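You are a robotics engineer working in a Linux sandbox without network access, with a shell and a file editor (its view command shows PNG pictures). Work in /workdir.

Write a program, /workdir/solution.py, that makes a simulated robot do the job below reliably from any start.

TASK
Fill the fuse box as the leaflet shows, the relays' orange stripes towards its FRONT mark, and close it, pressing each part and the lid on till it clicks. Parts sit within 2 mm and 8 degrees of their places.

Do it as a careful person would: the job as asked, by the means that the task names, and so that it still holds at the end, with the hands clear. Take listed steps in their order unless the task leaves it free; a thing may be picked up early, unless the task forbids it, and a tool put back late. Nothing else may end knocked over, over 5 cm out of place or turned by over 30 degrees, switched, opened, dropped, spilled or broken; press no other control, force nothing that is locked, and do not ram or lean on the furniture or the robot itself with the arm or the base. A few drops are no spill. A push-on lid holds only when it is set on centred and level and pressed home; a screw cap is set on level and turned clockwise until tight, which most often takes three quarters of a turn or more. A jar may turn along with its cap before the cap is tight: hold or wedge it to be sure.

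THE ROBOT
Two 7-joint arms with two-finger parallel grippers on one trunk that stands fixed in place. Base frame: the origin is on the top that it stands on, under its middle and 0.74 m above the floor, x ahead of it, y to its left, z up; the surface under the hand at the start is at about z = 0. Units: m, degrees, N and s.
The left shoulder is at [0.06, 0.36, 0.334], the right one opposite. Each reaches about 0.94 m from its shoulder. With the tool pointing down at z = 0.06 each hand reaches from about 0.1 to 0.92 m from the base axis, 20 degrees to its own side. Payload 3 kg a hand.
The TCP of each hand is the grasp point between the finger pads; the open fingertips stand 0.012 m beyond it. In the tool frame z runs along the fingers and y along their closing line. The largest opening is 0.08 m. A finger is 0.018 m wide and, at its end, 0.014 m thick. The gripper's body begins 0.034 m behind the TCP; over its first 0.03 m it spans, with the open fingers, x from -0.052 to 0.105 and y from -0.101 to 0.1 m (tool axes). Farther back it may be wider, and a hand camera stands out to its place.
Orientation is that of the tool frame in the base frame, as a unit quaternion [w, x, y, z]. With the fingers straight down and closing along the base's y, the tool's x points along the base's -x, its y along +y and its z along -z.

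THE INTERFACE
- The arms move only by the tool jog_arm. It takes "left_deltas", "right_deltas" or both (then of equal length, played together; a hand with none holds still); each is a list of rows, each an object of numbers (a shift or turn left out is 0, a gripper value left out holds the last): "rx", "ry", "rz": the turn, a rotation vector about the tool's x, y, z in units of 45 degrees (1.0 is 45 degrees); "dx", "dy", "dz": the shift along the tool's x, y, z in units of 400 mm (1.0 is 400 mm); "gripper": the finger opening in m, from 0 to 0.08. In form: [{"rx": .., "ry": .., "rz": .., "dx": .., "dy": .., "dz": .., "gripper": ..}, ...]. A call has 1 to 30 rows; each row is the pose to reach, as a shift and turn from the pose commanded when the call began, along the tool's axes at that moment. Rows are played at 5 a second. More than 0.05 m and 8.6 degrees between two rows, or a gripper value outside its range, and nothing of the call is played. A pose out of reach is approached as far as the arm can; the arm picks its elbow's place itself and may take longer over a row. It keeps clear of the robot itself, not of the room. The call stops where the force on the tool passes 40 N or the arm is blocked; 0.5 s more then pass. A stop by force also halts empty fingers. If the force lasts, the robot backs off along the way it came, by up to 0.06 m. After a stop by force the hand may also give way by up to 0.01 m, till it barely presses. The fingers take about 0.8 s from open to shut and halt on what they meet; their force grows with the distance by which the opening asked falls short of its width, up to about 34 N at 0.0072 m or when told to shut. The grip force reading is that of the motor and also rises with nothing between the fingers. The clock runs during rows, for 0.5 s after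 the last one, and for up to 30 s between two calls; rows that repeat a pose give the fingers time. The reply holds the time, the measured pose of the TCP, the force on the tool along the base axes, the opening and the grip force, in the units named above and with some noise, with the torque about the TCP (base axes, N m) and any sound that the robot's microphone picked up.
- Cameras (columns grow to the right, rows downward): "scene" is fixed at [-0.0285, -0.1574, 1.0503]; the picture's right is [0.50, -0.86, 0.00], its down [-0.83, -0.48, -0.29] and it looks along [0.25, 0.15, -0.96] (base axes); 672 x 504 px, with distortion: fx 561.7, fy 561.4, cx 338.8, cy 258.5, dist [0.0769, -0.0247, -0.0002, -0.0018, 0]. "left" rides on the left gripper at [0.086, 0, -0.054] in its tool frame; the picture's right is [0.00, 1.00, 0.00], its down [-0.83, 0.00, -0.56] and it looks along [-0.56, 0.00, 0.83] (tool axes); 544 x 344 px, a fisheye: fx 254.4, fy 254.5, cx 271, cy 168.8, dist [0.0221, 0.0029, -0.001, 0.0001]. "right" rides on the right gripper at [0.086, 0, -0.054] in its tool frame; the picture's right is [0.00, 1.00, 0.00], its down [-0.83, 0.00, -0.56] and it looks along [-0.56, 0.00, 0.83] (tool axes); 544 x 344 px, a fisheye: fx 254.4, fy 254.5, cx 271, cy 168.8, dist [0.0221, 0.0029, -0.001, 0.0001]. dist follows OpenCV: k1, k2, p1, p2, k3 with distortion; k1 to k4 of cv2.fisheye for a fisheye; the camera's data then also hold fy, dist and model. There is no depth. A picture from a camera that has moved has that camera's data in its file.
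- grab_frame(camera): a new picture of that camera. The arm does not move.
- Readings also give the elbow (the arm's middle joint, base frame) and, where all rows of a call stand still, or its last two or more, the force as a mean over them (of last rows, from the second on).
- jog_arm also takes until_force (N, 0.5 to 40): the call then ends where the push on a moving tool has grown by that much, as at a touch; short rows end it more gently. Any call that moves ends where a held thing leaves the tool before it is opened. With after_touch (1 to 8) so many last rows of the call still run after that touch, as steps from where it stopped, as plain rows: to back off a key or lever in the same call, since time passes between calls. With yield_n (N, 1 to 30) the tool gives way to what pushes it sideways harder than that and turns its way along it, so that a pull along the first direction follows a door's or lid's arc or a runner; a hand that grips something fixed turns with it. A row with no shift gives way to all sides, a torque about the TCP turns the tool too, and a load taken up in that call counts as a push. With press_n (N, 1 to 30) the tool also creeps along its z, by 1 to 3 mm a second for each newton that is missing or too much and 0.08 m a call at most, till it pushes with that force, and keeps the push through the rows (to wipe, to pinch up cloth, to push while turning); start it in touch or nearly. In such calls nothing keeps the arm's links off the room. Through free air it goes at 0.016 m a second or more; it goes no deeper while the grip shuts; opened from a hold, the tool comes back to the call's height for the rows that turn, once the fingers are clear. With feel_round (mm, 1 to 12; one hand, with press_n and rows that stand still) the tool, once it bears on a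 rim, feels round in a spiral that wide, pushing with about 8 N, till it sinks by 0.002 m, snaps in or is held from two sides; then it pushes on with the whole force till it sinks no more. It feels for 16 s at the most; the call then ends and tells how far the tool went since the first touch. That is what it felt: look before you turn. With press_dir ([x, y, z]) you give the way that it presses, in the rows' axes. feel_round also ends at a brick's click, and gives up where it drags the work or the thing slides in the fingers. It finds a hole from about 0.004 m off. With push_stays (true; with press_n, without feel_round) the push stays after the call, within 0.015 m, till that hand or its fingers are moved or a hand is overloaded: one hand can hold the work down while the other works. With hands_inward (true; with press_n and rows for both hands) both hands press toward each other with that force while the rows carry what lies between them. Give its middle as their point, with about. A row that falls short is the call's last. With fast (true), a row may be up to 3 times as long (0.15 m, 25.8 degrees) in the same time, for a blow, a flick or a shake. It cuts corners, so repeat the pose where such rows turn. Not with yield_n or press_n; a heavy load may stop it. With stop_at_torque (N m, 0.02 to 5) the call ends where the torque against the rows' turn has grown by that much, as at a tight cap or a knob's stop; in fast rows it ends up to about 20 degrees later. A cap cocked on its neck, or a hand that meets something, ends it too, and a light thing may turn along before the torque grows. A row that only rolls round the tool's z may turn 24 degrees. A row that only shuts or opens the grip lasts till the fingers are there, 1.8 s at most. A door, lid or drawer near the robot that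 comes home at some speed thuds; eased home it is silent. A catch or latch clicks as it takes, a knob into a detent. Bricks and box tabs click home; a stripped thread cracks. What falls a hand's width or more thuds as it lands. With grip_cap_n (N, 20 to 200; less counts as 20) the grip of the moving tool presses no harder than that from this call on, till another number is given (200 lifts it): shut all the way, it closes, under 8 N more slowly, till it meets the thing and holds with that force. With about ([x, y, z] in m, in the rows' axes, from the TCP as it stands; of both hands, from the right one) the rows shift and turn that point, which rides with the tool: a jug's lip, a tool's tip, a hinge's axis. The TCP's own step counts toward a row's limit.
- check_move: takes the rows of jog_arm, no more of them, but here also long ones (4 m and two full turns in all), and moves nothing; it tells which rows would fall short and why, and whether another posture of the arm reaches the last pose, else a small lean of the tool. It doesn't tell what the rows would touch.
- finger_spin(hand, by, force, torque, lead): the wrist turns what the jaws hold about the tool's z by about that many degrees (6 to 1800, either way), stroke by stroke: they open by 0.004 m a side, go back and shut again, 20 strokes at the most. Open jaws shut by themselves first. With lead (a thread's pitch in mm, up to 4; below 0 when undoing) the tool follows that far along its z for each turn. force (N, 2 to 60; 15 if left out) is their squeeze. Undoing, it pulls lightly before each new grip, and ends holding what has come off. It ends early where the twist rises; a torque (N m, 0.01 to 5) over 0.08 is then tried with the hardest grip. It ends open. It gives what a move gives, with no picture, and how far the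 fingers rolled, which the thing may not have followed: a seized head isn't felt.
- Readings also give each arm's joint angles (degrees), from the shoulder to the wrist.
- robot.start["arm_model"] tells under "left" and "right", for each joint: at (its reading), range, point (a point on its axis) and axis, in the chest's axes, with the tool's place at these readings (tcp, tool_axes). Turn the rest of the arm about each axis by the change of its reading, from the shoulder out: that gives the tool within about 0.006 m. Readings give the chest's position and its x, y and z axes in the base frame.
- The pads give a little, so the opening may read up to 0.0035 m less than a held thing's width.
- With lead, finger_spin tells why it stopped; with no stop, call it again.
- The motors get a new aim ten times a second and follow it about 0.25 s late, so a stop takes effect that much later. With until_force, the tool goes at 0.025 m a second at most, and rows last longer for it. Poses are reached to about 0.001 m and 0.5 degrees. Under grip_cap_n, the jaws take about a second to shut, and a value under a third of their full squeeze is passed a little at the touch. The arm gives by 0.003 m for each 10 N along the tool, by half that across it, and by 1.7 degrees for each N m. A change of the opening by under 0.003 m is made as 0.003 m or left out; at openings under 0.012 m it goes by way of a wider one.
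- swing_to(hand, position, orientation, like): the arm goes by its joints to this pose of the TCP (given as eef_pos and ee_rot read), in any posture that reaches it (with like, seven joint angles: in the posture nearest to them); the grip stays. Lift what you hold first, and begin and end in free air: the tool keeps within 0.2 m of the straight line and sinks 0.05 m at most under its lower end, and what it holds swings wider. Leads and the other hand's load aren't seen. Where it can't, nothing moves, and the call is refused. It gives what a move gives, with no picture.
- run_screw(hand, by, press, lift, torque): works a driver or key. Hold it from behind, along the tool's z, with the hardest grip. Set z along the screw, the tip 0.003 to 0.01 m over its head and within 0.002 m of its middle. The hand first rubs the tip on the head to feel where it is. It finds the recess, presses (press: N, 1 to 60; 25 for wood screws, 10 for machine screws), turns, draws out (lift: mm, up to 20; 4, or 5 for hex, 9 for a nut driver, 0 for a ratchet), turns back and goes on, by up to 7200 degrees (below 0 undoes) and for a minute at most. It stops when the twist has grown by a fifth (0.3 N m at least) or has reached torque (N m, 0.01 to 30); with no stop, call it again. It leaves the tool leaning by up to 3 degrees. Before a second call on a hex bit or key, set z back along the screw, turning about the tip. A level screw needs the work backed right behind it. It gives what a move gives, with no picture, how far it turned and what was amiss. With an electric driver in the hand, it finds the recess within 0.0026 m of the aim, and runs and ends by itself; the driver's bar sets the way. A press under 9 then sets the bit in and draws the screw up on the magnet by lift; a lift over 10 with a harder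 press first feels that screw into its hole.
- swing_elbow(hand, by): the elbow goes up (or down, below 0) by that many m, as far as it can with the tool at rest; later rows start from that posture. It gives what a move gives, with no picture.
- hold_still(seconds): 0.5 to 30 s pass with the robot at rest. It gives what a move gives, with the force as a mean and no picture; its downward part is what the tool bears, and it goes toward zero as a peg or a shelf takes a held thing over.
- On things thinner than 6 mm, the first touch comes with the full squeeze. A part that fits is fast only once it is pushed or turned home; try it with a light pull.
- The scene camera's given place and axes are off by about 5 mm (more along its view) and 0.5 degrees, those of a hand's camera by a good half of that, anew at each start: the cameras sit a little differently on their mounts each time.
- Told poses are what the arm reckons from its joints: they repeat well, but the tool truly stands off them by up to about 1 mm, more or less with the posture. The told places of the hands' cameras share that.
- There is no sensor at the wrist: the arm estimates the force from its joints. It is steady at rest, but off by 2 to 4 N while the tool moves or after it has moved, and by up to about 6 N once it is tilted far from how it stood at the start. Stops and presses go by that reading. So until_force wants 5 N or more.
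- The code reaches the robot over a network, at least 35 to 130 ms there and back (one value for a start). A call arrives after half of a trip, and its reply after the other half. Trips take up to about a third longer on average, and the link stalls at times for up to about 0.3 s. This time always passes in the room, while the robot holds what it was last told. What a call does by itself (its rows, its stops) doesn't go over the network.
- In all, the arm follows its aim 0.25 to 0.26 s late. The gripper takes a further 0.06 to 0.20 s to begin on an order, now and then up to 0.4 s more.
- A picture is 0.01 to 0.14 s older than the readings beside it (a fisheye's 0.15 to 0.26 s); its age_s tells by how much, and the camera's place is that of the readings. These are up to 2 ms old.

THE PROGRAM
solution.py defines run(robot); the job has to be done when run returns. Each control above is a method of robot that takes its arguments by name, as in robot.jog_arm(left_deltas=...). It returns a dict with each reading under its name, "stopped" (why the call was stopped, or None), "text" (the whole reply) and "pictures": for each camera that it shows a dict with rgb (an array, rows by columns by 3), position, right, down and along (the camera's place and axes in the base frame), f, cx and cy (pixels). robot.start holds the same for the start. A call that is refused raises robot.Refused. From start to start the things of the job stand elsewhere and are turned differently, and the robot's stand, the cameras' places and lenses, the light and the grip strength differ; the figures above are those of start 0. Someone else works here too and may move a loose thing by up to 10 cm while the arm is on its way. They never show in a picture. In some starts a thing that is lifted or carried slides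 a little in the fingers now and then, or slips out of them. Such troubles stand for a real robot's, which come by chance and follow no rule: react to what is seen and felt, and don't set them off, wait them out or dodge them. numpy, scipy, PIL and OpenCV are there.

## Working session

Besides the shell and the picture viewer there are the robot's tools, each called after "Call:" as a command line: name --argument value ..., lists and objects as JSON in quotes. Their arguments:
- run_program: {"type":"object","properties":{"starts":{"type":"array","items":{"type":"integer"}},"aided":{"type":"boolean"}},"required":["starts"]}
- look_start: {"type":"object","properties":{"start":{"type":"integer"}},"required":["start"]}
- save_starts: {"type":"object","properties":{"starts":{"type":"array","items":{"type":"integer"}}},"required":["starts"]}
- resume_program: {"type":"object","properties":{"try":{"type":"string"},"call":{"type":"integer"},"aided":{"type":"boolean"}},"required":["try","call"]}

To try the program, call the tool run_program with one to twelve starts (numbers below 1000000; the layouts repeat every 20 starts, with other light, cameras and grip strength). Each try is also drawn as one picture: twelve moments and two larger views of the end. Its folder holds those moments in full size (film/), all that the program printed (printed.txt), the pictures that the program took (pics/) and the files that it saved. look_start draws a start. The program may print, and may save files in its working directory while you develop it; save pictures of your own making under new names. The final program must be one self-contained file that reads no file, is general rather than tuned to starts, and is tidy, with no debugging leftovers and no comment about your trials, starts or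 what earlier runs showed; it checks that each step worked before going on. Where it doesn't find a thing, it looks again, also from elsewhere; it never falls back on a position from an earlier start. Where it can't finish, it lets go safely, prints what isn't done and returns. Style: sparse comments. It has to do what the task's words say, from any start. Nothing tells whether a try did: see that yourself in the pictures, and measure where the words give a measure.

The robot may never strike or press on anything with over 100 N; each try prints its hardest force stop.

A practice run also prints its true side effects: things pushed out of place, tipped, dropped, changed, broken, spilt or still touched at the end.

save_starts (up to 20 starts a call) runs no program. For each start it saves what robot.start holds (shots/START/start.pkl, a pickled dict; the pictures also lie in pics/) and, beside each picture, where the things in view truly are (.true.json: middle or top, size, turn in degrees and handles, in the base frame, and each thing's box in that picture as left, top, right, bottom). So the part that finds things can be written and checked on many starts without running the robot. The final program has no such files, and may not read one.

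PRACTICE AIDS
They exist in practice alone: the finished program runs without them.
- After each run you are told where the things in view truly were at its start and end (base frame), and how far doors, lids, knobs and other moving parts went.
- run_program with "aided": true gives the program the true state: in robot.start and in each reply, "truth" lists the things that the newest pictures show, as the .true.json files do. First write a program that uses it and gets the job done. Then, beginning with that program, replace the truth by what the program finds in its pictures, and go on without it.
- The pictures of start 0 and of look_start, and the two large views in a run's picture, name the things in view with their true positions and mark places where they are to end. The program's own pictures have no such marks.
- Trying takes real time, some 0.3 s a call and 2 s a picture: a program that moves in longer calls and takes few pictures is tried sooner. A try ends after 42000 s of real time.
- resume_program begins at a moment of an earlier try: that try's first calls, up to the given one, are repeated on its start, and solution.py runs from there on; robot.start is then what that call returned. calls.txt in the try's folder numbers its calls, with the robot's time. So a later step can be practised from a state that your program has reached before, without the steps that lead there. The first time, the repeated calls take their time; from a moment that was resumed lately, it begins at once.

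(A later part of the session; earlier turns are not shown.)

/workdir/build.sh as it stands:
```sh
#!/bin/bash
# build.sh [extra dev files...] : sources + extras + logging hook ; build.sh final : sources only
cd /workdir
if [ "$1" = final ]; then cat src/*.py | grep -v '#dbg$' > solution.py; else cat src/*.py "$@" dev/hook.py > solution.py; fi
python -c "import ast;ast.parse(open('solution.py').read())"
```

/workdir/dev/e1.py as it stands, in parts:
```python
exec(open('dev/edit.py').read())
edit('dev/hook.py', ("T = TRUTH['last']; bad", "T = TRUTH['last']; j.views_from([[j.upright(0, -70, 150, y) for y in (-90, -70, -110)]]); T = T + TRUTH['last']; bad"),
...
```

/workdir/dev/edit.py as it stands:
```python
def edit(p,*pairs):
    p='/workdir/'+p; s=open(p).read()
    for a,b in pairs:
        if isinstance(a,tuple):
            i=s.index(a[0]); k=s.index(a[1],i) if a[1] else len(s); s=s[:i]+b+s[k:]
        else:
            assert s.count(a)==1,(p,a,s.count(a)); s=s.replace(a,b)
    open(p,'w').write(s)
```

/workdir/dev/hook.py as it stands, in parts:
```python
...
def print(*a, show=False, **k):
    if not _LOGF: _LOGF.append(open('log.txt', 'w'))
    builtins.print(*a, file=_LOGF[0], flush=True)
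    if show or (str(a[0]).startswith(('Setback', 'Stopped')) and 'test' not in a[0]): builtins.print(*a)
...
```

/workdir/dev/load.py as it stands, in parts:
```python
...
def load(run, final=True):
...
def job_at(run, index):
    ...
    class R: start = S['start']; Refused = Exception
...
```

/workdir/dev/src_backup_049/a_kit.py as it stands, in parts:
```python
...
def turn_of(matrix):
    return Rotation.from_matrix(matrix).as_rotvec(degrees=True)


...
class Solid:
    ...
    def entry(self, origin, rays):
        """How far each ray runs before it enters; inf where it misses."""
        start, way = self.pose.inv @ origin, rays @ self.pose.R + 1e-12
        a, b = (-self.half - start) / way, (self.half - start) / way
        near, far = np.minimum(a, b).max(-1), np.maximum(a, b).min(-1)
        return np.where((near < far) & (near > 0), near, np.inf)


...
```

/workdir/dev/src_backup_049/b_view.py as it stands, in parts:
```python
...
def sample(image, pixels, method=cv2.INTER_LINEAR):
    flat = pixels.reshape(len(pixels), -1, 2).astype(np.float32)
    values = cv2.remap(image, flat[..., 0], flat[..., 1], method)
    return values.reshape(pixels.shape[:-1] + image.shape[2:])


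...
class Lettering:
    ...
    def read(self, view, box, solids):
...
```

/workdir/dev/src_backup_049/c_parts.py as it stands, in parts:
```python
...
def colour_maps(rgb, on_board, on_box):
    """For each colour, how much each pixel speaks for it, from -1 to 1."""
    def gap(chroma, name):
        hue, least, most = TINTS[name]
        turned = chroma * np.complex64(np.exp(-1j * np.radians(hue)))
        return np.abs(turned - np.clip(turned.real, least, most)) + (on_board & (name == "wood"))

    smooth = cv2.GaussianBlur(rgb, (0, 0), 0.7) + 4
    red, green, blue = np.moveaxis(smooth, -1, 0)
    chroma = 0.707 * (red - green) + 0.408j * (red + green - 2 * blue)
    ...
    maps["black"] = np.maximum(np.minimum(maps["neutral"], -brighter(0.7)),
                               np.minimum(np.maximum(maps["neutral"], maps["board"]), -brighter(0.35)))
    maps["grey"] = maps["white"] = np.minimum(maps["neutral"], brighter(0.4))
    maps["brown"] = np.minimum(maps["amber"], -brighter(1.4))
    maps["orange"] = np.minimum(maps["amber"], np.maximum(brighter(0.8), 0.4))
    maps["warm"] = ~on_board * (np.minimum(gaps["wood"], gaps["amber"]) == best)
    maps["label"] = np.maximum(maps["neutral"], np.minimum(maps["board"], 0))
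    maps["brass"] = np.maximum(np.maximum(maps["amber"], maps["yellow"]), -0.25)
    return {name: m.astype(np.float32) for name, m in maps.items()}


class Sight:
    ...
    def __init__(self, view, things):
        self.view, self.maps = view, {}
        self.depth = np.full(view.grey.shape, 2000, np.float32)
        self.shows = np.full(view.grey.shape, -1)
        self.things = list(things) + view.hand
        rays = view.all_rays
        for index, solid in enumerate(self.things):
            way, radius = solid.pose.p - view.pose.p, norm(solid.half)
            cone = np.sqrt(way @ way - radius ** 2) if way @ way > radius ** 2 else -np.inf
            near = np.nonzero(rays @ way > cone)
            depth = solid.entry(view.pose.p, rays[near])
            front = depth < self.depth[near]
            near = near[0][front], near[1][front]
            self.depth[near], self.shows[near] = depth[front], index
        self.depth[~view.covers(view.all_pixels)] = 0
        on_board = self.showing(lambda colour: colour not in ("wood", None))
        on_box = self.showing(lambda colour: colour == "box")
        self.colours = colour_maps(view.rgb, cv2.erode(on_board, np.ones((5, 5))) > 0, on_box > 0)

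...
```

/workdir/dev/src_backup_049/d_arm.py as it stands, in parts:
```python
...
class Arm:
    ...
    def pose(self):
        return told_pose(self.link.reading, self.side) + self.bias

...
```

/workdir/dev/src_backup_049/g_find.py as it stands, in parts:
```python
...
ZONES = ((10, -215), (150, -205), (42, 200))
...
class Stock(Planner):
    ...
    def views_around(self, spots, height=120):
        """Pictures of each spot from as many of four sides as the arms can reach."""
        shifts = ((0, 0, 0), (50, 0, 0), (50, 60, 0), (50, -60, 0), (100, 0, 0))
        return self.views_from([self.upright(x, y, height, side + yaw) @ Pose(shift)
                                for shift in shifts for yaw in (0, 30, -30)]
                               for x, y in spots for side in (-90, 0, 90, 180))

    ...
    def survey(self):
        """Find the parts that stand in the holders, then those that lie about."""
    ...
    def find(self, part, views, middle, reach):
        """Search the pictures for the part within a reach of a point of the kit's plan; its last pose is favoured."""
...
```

View /workdir/ends.png

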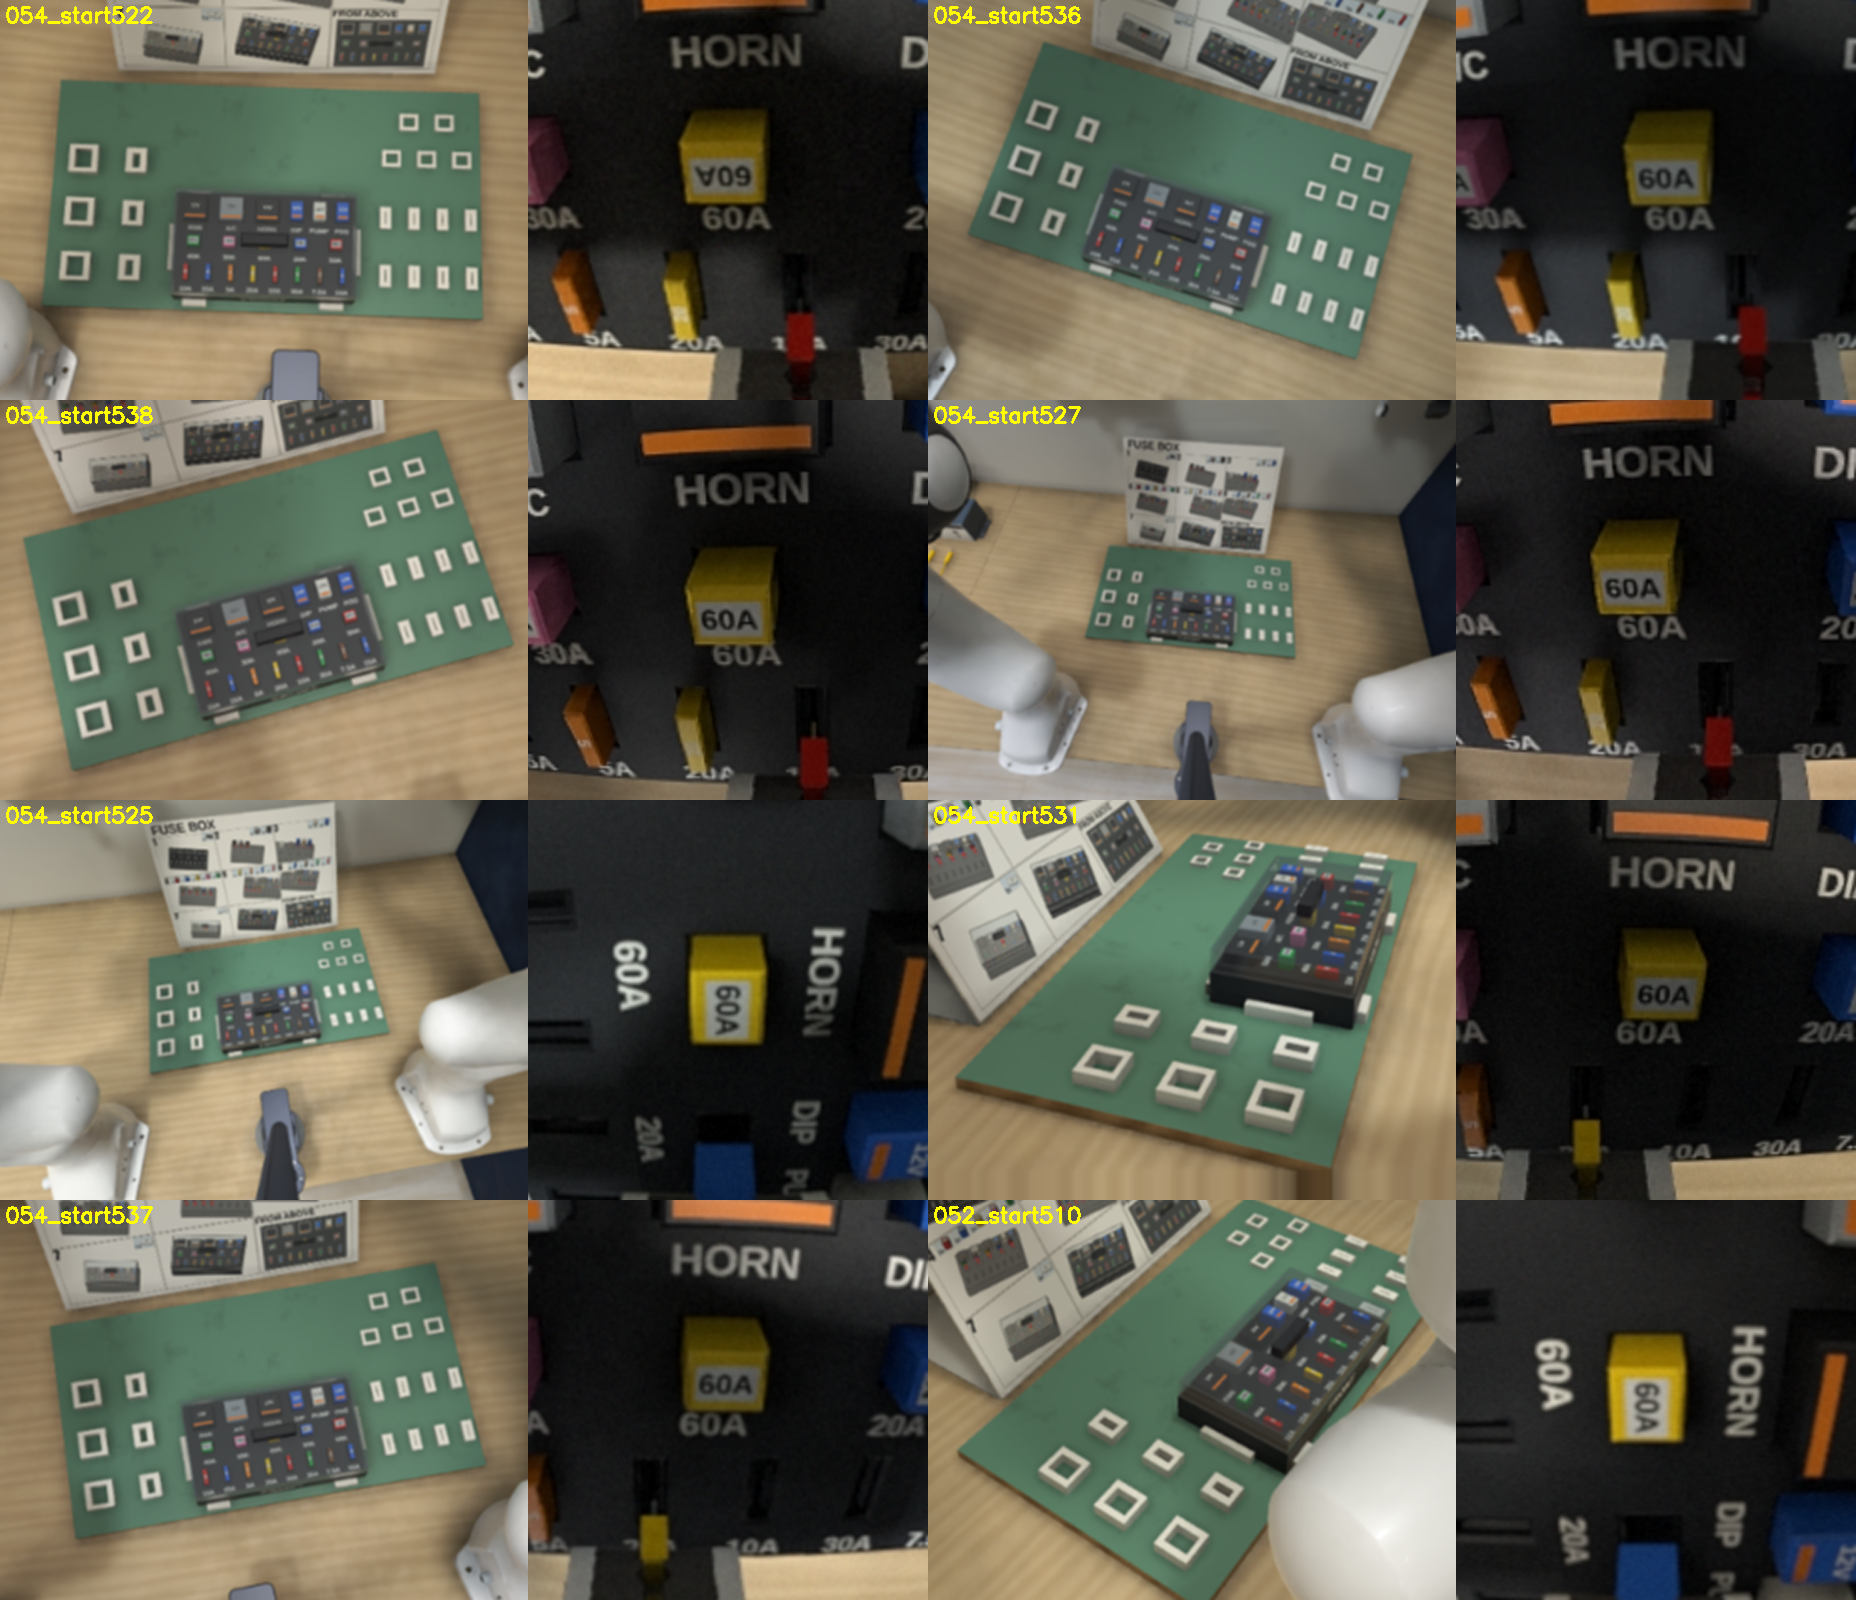

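```bash
cd /workdir && grep "RESULT yellow cart" runs/045_start430/log.txt; cat > dev/grabs.py <<'E'
import glob, json, os, sys, numpy as np
d='runs/'+sys.argv[1]
calls=[l.split() for l in open(d+'/calls.txt')]
grabs=[c for c in calls if c[3]=='grab_frame']
pics=sorted(glob.glob(d+'/pics/*.json'), key=lambda f:int(os.path.basename(f).split('_')[0]))
for g,f in zip(grabs[::-1],pics[::-1]):
    j=json.load(open(f)); g.append(os.path.basename(f)[:-5]); g.append(np.round(np.array(j['position'])*1000).astype(int).tolist())
lo,hi=(int(a) for a in sys.argv[2:4])
for g in grabs:
    if lo<=int(g[0])<=hi: print(g[0],*g[4:], end=' | ')
E
python dev/grabs.py 054_start527 0 2000
```

```text
RESULT yellow cartridge fuse right f0.1 t0.0 t0.2 t-0.1 t-0.1 t0.0 t0.1 e0.1 HOME
5 006_right [304, -2, 346] | 15 019_right [220, 39, 188] | 18 022_right [245, -21, 219] | 21 026_right [306, -47, 199] | 24 029_right [390, 16, 189] | 36 045_left [220, 40, 189] | 39 049_left [245, 101, 219] | 42 052_left [306, 126, 198] | 45 056_left [390, 61, 189] | 48 060_left [317, -88, 174] | 51 063_left [229, -174, 173] | 55 069_left [315, -261, 174] | 59 074_left [402, -175, 173] | 62 078_left [456, -79, 174] | 65 081_left [370, -165, 174] | 69 087_left [542, -165, 174] | 77 096_right [455, -254, 174] | 80 101_right [349, 324, 176] | 85 107_right [263, 238, 176] | 89 112_right [348, 151, 175] | 92 115_right [435, 238, 175] | 96 120_right [309, 274, 153] | 99 124_right [364, 274, 140] | 108 135_right [433, 125, 152] | 121 151_right [418, 242, 152] | 124 155_right [418, 187, 139] | 133 165_right [347, -6, 152] | 146 180_right [348, 242, 153] | 149 184_right [348, 187, 140] | 158 194_right [345, -49, 152] | 171 208_right [347, 175, 153] | 174 212_right [347, 121, 140] | 183 221_right [346, -86, 153] | 197 237_right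 [277, 175, 153] | 200 240_right [278, 120, 141] | 209 250_right [347, -113, 151] | 222 264_right [418, 175, 152] | 225 267_right [418, 120, 139] | 234 277_right [346, -140, 152] | 252 297_left [500, -112, 139] | 255 300_left [552, -94, 117] | 267 313_right [379, -80, 223] | 270 316_right [326, -69, 242] | 288 335_right [395, 274, 93] | 294 342_right [306, 38, 140] | 314 363_left [433, -76, 139] | 317 366_left [462, -30, 118] | 330 380_right [380, -78, 222] | 333 383_right [326, -66, 243] | 351 402_right [394, 274, 93] | 357 408_right [305, -7, 139] | 376 428_left [483, -157, 140] | 379 431_left [482, -102, 126] | 389 442_left [306, 127, 138] | 402 455_left [433, -178, 140] | 405 458_left [433, -123, 125] | 414 468_left [306, 84, 138] | 427 481_left [432, -133, 138] | 430 485_left [433, -78, 124] | 439 494_left [307, 40, 141] | 458 514_right [321, -150, 139] | 461 517_right [265, -149, 126] | 470 526_right [181, 133, 138] | 491 548_left [239, 41, 234] | 500 557_right [266, 220, 175] | 504 562_right [181, 132, 174] | 507 565_right [268, 47, 174] | 510 568_right [354, 134, 174] | 518 576_left [309, -182, 138] | 522 580_left [365, -184, 126] | 532 591_left [354, 110, 138] | 551 610_left [386, -219, 139] | 554 613_left [441, -219, 125] | 564 624_left [355, 81, 138] | 586 646_left [310, -112, 139] | 589 649_left [365, -112, 126] | 598 659_left [356, 54, 138] | 618 679_left [310, -219, 138] | 621 682_left [365, -219, 124] | 630 692_left [355, 26, 139] | 648 710_left [384, -111, 140] | 651 713_left [439, -111, 126] | 660 722_left [355, 1, 138] | 680 743_left [310, -148, 139] | 683 746_left [365, -147, 125] | 692 755_left [355, -26, 137] | 709 773_left [385, -183, 138] | 712 776_left [440, -183, 125] | 722 786_left [354, -54, 139] | 744 809_left [460, 72, 153] | 747 812_left [460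, 126, 140] | 756 821_left [307, 125, 155] | 
```

```bash
cd /workdir && sed -n '470,491p' runs/054_start527/calls.txt | tr '\n' '|'; echo; grep -h "^RESULT" runs/04[2-9]*/log.txt runs/050*/log.txt | grep -v lid | awk '{n=0; for(i=1;i<=NF;i++) if ($i ~ /^t-?[0-9]/) n++; c[$3" "n]++} END {for (k in c) print k, c[k]}' | sort; grep -n "evidence\|\.colours\|\.maps" src/*.py dev/ptest.py dev/findtest.py | cut -c1-170
```

```text
470 966.8 s grab_frame|471 969.0 s jog_arm|472 971.7 s jog_arm|473 973.7 s jog_arm|474 977.5 s jog_arm|475 979.1 s jog_arm|476 981.5 s jog_arm|477 982.9 s jog_arm|478 984.0 s jog_arm|479 986.8 s jog_arm|480 988.8 s jog_arm|481 992.6 s jog_arm|482 994.7 s jog_arm|483 995.6 s jog_arm|484 997.4 s jog_arm|485 997.9 s check_move|486 1001.1 s jog_arm|487 1004.0 s swing_to|488 1006.0 s jog_arm|489 1006.4 s check_move|490 1011.2 s jog_arm|491 1011.9 s grab_frame|
blade 1 85
blade 2 36
blade 3 28
blade 4 3
blade 5 2
cartridge 1 100
cartridge 6 3
cube 1 63
micro 1 63
src/c_parts.py:66:        self.view, self.maps = view, {}
src/c_parts.py:82:        self.colours = colour_maps(view.rgb, cv2.erode(on_board, np.ones((5, 5))) > 0, on_box > 0)
src/c_parts.py:87:    def evidence(self, colour):
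src/c_parts.py:89:        if colour not in self.maps:
src/c_parts.py:91:            self.maps[colour] = np.minimum(self.colours[colour], 1 - cv2.dilate(alike, np.ones((3, 3))))
src/c_parts.py:92:        return self.maps[colour]
src/c_parts.py:175:            area += scale * np.sum(visible * sample(sight.colours[self.colour], pixels))
src/c_parts.py:243:                weight *= 1 - 0.85 * (np.abs(R[:, 2] @ dots[:, 3:6].T) < 0.7) * sample(sight.colours["warm"], pixels)
src/c_parts.py:244:            evidence = weight * sample(sight.evidence(shade or colour), pixels)
src/c_parts.py:245:            score += evidence.sum(1)
src/c_parts.py:246:            area += np.abs(evidence).sum(1)
src/c_parts.py:355:            total += weight * sample(sight.evidence(part.colour), pixels)
```

```bash
cd /workdir && cp -r src dev/src_backup_054 && python - <<'E'
exec(open('dev/edit.py').read())
edit('src/c_parts.py',
 ('"""For each colour, how much each pixel speaks for it, from -1 to 1."""','"""For each colour, how much each pixel speaks for it; -1 to 1 is packed into a byte."""'),
 ('''    return {name: m.astype(np.float32) for name, m in maps.items()}
''','''    return {name: np.uint8(127 * m + 127.5) for name, m in maps.items()}


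def read_map(packed, pixels):
    return sample(packed, pixels) / 127 - 1
'''),
 ('np.full(view.grey.shape, -1)','np.full(view.grey.shape, -1, np.int16)'),
 ('def evidence(self, colour):','def evidence(self, colour, pixels):'),
 ('1 - cv2.dilate(alike, np.ones((3, 3))))\n        return self.maps[colour]','254 - 127 * cv2.dilate(alike, np.ones((3, 3))))\n        return read_map(self.maps[colour], pixels)'),
 ('sample(sight.colours[self.colour], pixels)','read_map(sight.colours[self.colour], pixels)'),
 ('sample(sight.colours["warm"], pixels)','read_map(sight.colours["warm"], pixels)'),
 ('sample(sight.evidence(shade or colour), pixels)','sight.evidence(shade or colour, pixels)'),
 ('sample(sight.evidence(part.colour), pixels)','sight.evidence(part.colour, pixels)'))
E
grep -n "def survey" -A22 src/g_find.py; cat dev/findtest.py; cat dev/load.py
```

```text
60:    def survey(self):
61-        """Find the parts that stand in the holders, then those that lie about."""
62-        self.lid.pose = LID_REST
63-        views = self.views_around(ZONES)
64-        sights, guesses = self.sights(views, None), []
65-        for kind, holder, floor in HOLDERS:
66-            pose = Pose((*holder.pose.p[:2], floor + kind.height))
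67-            near = nearest(sights, self.kit @ pose.p)
68-            guesses += [(part.quality(self.kit @ pose, near), part, pose) for part in self.parts if part.kind is kind]
69-        for quality, part, pose in sorted(guesses, key=lambda guess: -guess[0]):
70-            if quality > -0.3 and not part.pose and all(other.pose is not pose for other in self.parts):
71-                part.pose = pose
72-        for part in self.parts:
73-            if not part.pose:
74-                self.find(part, views, (40, 0), (210, 380))
75-
76-    def find(self, part, views, middle, reach):
77-        """Search the pictures for the part within a reach of a point of the kit's plan; its last pose is favoured."""
78-        sights, floors, guesses = self.sights(views, part), self.floors(part), []
79-        for spot in likely_spots(part, sights, floors, self.kit @ (*middle, 0), reach):
80-            if near := nearest(sights, spot + 8 * Z):
81-                guesses.append((*resting_pose(part, near, floors, spot), near))
82-        if part.pose and (near := nearest(sights, self.where(part).p)):
import os
src=open('/workdir/dev/load.py').read()
if os.environ.get('OLD'): src=src.replace('/workdir/src/','/tmp/src_before_pins/')
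exec(src)
_p=print
def print(*a,**k): pass
def show(tag,j,part,ok):
    _p(tag,part.name[:11],ok and ((part.pose@part.kind.body.pose.p).round(1),'z',part.pose.R[:,2].round(2),'x',part.pose.R[:,0].round(2)),flush=True)
L,vs=load('042_start359')
for st,a,b,mid,reach in ((9,55,59,(132,309),(50,50)),(11,62,66,(132,309),(110,110)),(11,78,82,(207,330),(50,50))):
    j=job_at('042_start359',st); part=j.parts[1]; part.pose=None
    show('359 %d (z -1, x +y)'%a,j,part,j.find(part,vs[a:b],mid,reach))
L,vs=load('042_start382')
for keep in (0,1):
    j=job_at('042_start382',8); part=j.parts[2]
    if not keep: part.pose=None
    show('382 (up, -28 235 36)',j,part,j.find(part,vs[36:38],(-28,235),(50,50)))
for run in ('034_start321','032_start336','030_start303','027_start335','025_start317'):
    L,vs=load(run); i=1; S=L['states'][i]
    views=[v for v in vs[L['first']:] if v.entry['call']<=S['call']]
    for k in range(6):
        j=job_at(run,i); part=j.parts[k]
        if part.pose.R[2,2]<0.9999:
            show(run[-3:]+' was',j,part,True); mid=(part.pose@part.kind.body.pose.p)[:2]; part.pose=None
            show(run[-3:]+' now',j,part,j.find(part,views,mid,(30,30)))
import pickle, json, glob, os, re, sys, time
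import numpy as np, cv2
np.set_printoptions(precision=2, suppress=True, linewidth=200)
for _f in sorted(glob.glob('/workdir/src/*.py')): exec(compile(open(_f).read(), _f, 'exec'))
def load(run, final=True):
    d = '/workdir/runs/' + run
    L = pickle.load(open(d + '/log.pkl', 'rb'))
    fs = [f for f in sorted(glob.glob(d + '/pics/*.png'), key=lambda f: int(os.path.basename(f).split('_')[0])) if not os.path.basename(f).startswith('000') and 'scene' not in f]
    vs = []
    for f, e in zip(fs, L['views']):
        j = json.load(open(f[:-4] + '.json')); j['rgb'] = cv2.imread(f)[..., ::-1].copy()
        tool, mount = Pose(*e['tool']), Pose(*e['mount'])
        if final and 'arms' in L:
            b, mp, mR = L['arms'][e['side']]
            tool, mount = tool + (b - e['bias']), Pose(mp, mR)
        v = View(j, tool, mount, e['opening'], e.get('gains', 1)); v.side = e['side']; v.truth = e['truth']; v.file = f; v.index = len(vs); v.entry = e
        vs.append(v)
    if 'gains' not in L['views'][0] and L.get('first'):
        for side in ('left', 'right'):
            g = white_balance([v for v in vs[1:L['first']] if v.side == side], Pose(*L['kit']))
            for v in vs:
                if v.side == side: v.rgb = np.float32(v.rgb * g)
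    return L, vs
def tile(ims, cols):
    h = max(i.shape[0] for i in ims); w = max(i.shape[1] for i in ims)
    ims = [np.pad(i, ((0, h - i.shape[0] + 2), (0, w - i.shape[1] + 2), (0, 0))) for i in ims]
    ims += [ims[0] * 0] * (-len(ims) % cols)
    return np.vstack([np.hstack(ims[i:i + cols]) for i in range(0, len(ims), cols)])
def save(im, name='/workdir/v.png'): cv2.imwrite(name, np.clip(im, 0, 255).astype(np.uint8)[..., ::-1])
def crop(v, P, half=24, sc=5, solids=(), dots=()):
    """Perspective crop about a 3D point, half = mm."""
    d = P - v.pose.p; dist = norm(d); a = d / dist
    r = np.cross(v.pose.R[:, 1], a); r /= norm(r); dn = np.cross(a, r)
    n = int(2 * half * sc); g = (np.arange(n) - (n - 1) / 2) / sc
    pts = P + g[None, :, None] * r + g[:, None, None] * dn
    px = v.project(pts).astype(np.float32)
    im = cv2.remap(np.ascontiguousarray(v.rgb), px[..., 0], px[..., 1], cv2.INTER_CUBIC)
    def to(Q):
        q = Q - v.pose.p; q = q * (dist / (q @ a))[..., None]
        return np.stack([q @ r, q @ dn], -1) * sc + (n - 1) / 2
    for s in solids:
        e = s.pose.inv @ v.pose.p
        for ax in range(3):
            b, c = (ax + 1) % 3, (ax + 2) % 3
            for sb in (-1, 1):
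                for sc_ in (-1, 1):
                    if e[b] * sb > s.half[b] or e[c] * sc_ > s.half[c]:
                        u = np.zeros((2, 3)); u[:, b] = sb; u[:, c] = sc_; u[:, ax] = (-1, 1)
                        q = (to(s.pose @ (u * s.half)) * 16).round().astype(int)
                        cv2.line(im, tuple(q[0].tolist()), tuple(q[1].tolist()), (255, 0, 255), 1, cv2.LINE_AA, 4)
    for Q in dots: cv2.circle(im, tuple(to(Q).round().astype(int).tolist()), 3, (0, 255, 255), -1)
    return im
def closest(vs, P, n):
    return sorted([v for v in vs if v.sees(P[None]).all()], key=lambda v: norm(v.pose.p - P))[:n]
def job_at(run, index):
    L = pickle.load(open('/workdir/runs/%s/log.pkl' % run, 'rb')); S = L['states'][index]
    class R: start = S['start']; Refused = Exception
    j = Job(R); j.kit = Pose(*S['kit']); j.box = Pose(*S.get('box', S['kit'])); j.room = [s.placed(Pose(*S['room'])) for s in ROOM]
    for p, (P, h) in zip(j.parts, S['parts']): p.pose, p.home = P and Pose(*P), h
    for a, (b, m, aim) in zip(j.arms, S['arms']): a.bias, a.mount, a.aim = b, Pose(*m), Pose(*aim)
    for a in j.arms: a.home += (S['room'][0][0] + 315 - a.home.p[0]) * X
    if 'looks' in L: j.lettering.looks = L['looks']
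    if S['load']: j.load = (j.arms[S['load'][0]], j.parts[S['load'][1]], Pose(*S['load'][2]))
    return j
def inserts(run):
    L = open('/workdir/runs/%s/log.txt' % run).read().split('\n')
    return [int([l for l in L[:i] if ' view ' in l][-1].split()[-1]) for i, l in enumerate(L) if l.startswith('insert')]
```

```bash
cd /workdir && python - <<'E'
exec(open('dev/edit.py').read())
edit('src/g_find.py',
 ('''        views = self.views_around(ZONES)
        sights, guesses''','''        views = self.views_around(ZONES)
        self.read_holders(views)
        for part in self.parts:
            if not part.pose:
                self.find(part, views, (40, 0), (210, 380))

    def read_holders(self, views):
        sights, guesses'''),
 ('''                part.pose = pose
        for part in self.parts:
            if not part.pose:
                self.find(part, views, (40, 0), (210, 380))
''','''                part.pose = pose
'''))
E
sed -i "s#/tmp/src_before_pins/#/workdir/dev/src_backup_054/#" dev/findtest.py; (OLD=1 python dev/findtest.py > /tmp/old.txt 2>&1 &) ; python dev/findtest.py > /tmp/new.txt 2>&1; sleep 8; paste -d'\n' /tmp/old.txt /tmp/new.txt | grep -v " was "
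```

```text
359 55 (z -1, x +y) grey cube r False
359 55 (z -1, x +y) grey cube r False
359 62 (z -1, x +y) grey cube r False
359 62 (z -1, x +y) grey cube r False
359 78 (z -1, x +y) grey cube r False
359 78 (z -1, x +y) grey cube r False
382 (up, -28 235 36) black cube  False
382 (up, -28 235 36) black cube  False
382 (up, -28 235 36) black cube  False
382 (up, -28 235 36) black cube  False
321 now blue micro  False
321 now blue micro  False
Traceback (most recent call last):
Traceback (most recent call last):
  File "/workdir/dev/findtest.py", line 19, in <module>
  File "/workdir/dev/findtest.py", line 19, in <module>
    L,vs=load(run); i=1; S=L['states'][i]
  File "<string>", line 20, in load
  File "<string>", line 20, in load
  File "/workdir/dev/src_backup_054/c_parts.py", line 19, in white_balance
  File "/workdir/src/c_parts.py", line 19, in white_balance
    seen = np.concatenate([sample(view.rgb, view.project(board[None]))[0, view.sees(board, box)] for view in views]) + 4
ValueError: need at least one array to concatenate
ValueError: need at least one array to concatenate
```

```bash
cd /workdir && for d in runs/04[2-9]_* runs/05*; do n=$(ls $d/pics 2>/dev/null | wc -l); [ $n -gt 8 ] && echo -n "$d:$n "; done; echo; df -h . | tail -1; cat > dev/surveytest.py <<'E'
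import os, resource
src=open('/workdir/dev/load.py').read()
if os.environ.get('OLD'): src=src.replace('/workdir/src/','/workdir/dev/src_backup_054/')
exec(src)
_p=print
def print(*a,**k): pass
for run in sys.argv[1:]:
    L,vs=load(run); j=job_at(run,0)
    end=L['states'][1]['call'] if len(L['states'])>1 else 1e9
    views=[v for v in vs[L['first']:] if v.entry['call']<=end]; del vs
    j.views_around=lambda *a: views
    j.survey()
    for p in j.parts:
        if p.pose.R[0,0]!=1: _p(run[-3:],p.name[:11],(p.pose@p.kind.body.pose.p).round(2),turn_of(p.pose.R).round(1),flush=True)
    _p(resource.getrusage(resource.RUSAGE_SELF).ru_maxrss//1024, time.process_time())
E
```

```text
runs/047_start444:10 runs/048_start444:44 runs/049_start452:274 runs/049_start458:204 runs/049_start459:278 runs/049_start462:230 runs/050_start481:268 runs/050_start482:206 runs/050_start496:320 runs/050_start498:232 runs/052_start503:230 runs/052_start510:262 runs/052_start514:208 runs/052_start519:236 runs/054_start522:202 runs/054_start525:168 runs/054_start527:190 runs/054_start531:184 runs/054_start532:48 runs/054_start536:288 runs/054_start537:186 runs/054_start538:290 runs/055_start532:48 
/dev/vda        252G  2.5G   79G   4% /
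```

```bash
cd /workdir && R="055_start532 050_start481 050_start482 050_start496 049_start459"; OLD=1 python dev/surveytest.py $R > /tmp/old.txt 2>&1 & cd /workdir; R="055_start532 050_start481 050_start482 050_start496 049_start459"; python dev/surveytest.py $R > /tmp/new.txt 2>&1; wait; paste /tmp/old.txt /tmp/new.txt
```

```text
532 blue blade  [  22.5  -232.98   14.5 ] [ 14.5 120.  120. ]	532 blue blade  [  22.5  -232.98   14.5 ] [ 14.5 120.  120. ]
532 yellow blad [   0.65 -152.4    14.5 ] [77.9 53.8 53.8]	532 yellow blad [   0.65 -152.4    14.5 ] [77.9 53.8 53.8]
532 blue blade  [ -10.26 -206.24   14.5 ] [68.9 69.9 69.9]	532 blue blade  [ -10.26 -206.24   14.5 ] [68.9 69.9 69.9]
631 62.582065249	275 59.588699265
481 blue micro  [127.88 198.63  19.5 ] [-83.5 -39.8  39.8]	481 blue micro  [127.88 198.63  19.5 ] [-83.5 -39.8  39.8]
481 yellow blad [   1.48 -149.88   14.5 ] [48.5 94.6 94.6]	481 yellow blad [   1.48 -149.88   14.5 ] [48.5 94.6 94.6]
481 green blade [  61.8  -126.78   14.5 ] [75.7 58.1 58.1]	481 green blade [  61.8  -126.78   14.5 ] [75.7 58.1 58.1]
638 125.580675232	593 122.759684744
482 pink cartri [ 107.09 -149.08   18.  ] [ 71.8  67.6 -71.8]	482 pink cartri [ 107.09 -149.08   18.  ] [ 71.8  67.6 -71.8]
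482 red blade f [  67.22 -174.65   14.5 ] [85.5 33.2 33.2]	482 red blade f [  67.21 -174.62   14.5 ] [85.5 33.2 33.2]
638 171.286657745	593 168.497875198
496 blue micro  [ 94.42 194.91  19.5 ] [-74.2 -61.1  61.1]	496 blue micro  [ 94.42 194.91  19.5 ] [-74.2 -61.1  61.1]
496 red blade f [  -5.48 -261.93   14.5 ] [-68.7 -70.2  70.2]	496 red blade f [  -5.48 -261.93   14.5 ] [-68.7 -70.2  70.2]
496 green blade [  50.7  -134.12   14.5 ] [85.3 33.8 33.8]	496 green blade [  50.71 -134.12   14.5 ] [85.3 33.8 33.8]
496 blue blade  [ -13.45 -205.29   14.5 ] [ 17.1 118.5 118.5]	496 blue blade  [ -13.45 -205.31   14.5 ] [ 17.1 118.5 118.5]
670 249.034251736	679 246.643035703
459 red blade f [ -27.21 -305.69    2.5 ] [-87.1 -26.9  26.9]	459 red blade f [ -27.21 -305.69    2.5 ] [-87.1 -26.9  26.9]
459 blue blade  [  -3.03 -235.74   14.5 ] [81.3 45.7 45.7]	459 blue blade  [  -3.03 -235.76   14.5 ] [81.4 45.6 45.6]
670 295.872608234	679 291.735668191
```

```bash
cd /workdir && ./build.sh final && cp solution.py dev/solution_final_056.py && md5sum solution.py && awk 'length>120' solution.py | wc -l; diff dev/solution_final_052.py solution.py
```

```text
96d735f5aced04b6efec96cc2ae15bef  solution.py
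0
398c398
<     """For each colour, how much each pixel speaks for it, from -1 to 1."""
---
>     """For each colour, how much each pixel speaks for it; -1 to 1 is packed into a byte."""
433c433,437
<     return {name: m.astype(np.float32) for name, m in maps.items()}
---
>     return {name: np.uint8(127 * m + 127.5) for name, m in maps.items()}
> 
> 
> def read_map(packed, pixels):
>     return sample(packed, pixels) / 127 - 1
442c446
<         self.shows = np.full(view.grey.shape, -1)
---
>         self.shows = np.full(view.grey.shape, -1, np.int16)
461c465
<     def evidence(self, colour):
---
>     def evidence(self, colour, pixels):
465,466c469,470
<             self.maps[colour] = np.minimum(self.colours[colour], 1 - cv2.dilate(alike, np.ones((3, 3))))
<         return self.maps[colour]
---
>             self.maps[colour] = np.minimum(self.colours[colour], 254 - 127 * cv2.dilate(alike, np.ones((3, 3))))
>         return read_map(self.maps[colour], pixels)
549c553
<             area += scale * np.sum(visible * sample(sight.colours[self.colour], pixels))
---
>             area += scale * np.sum(visible * read_map(sight.colours[self.colour], pixels))
615,616c619,620
<                 weight *= 1 - 0.85 * (np.abs(R[:, 2] @ dots[:, 3:6].T) < 0.7) * sample(sight.colours["warm"], pixels)
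<             evidence = weight * sample(sight.evidence(shade or colour), pixels)
---
>                 weight *= 1 - 0.85 * (np.abs(R[:, 2] @ dots[:, 3:6].T) < 0.7) * read_map(sight.colours["warm"], pixels)
>             evidence = weight * sight.evidence(shade or colour, pixels)
727c731
<             total += weight * sample(sight.evidence(part.colour), pixels)
---
>             total += weight * sight.evidence(part.colour, pixels)
1500a1505,1510
>         self.read_holders(views)
>         for part in self.parts:
>             if not part.pose:
>                 self.find(part, views, (40, 0), (210, 380))
> 
>     def read_holders(self, views):
1509,1511d1518
<         for part in self.parts:
<             if not part.pose:
<                 self.find(part, views, (40, 0), (210, 380))
```

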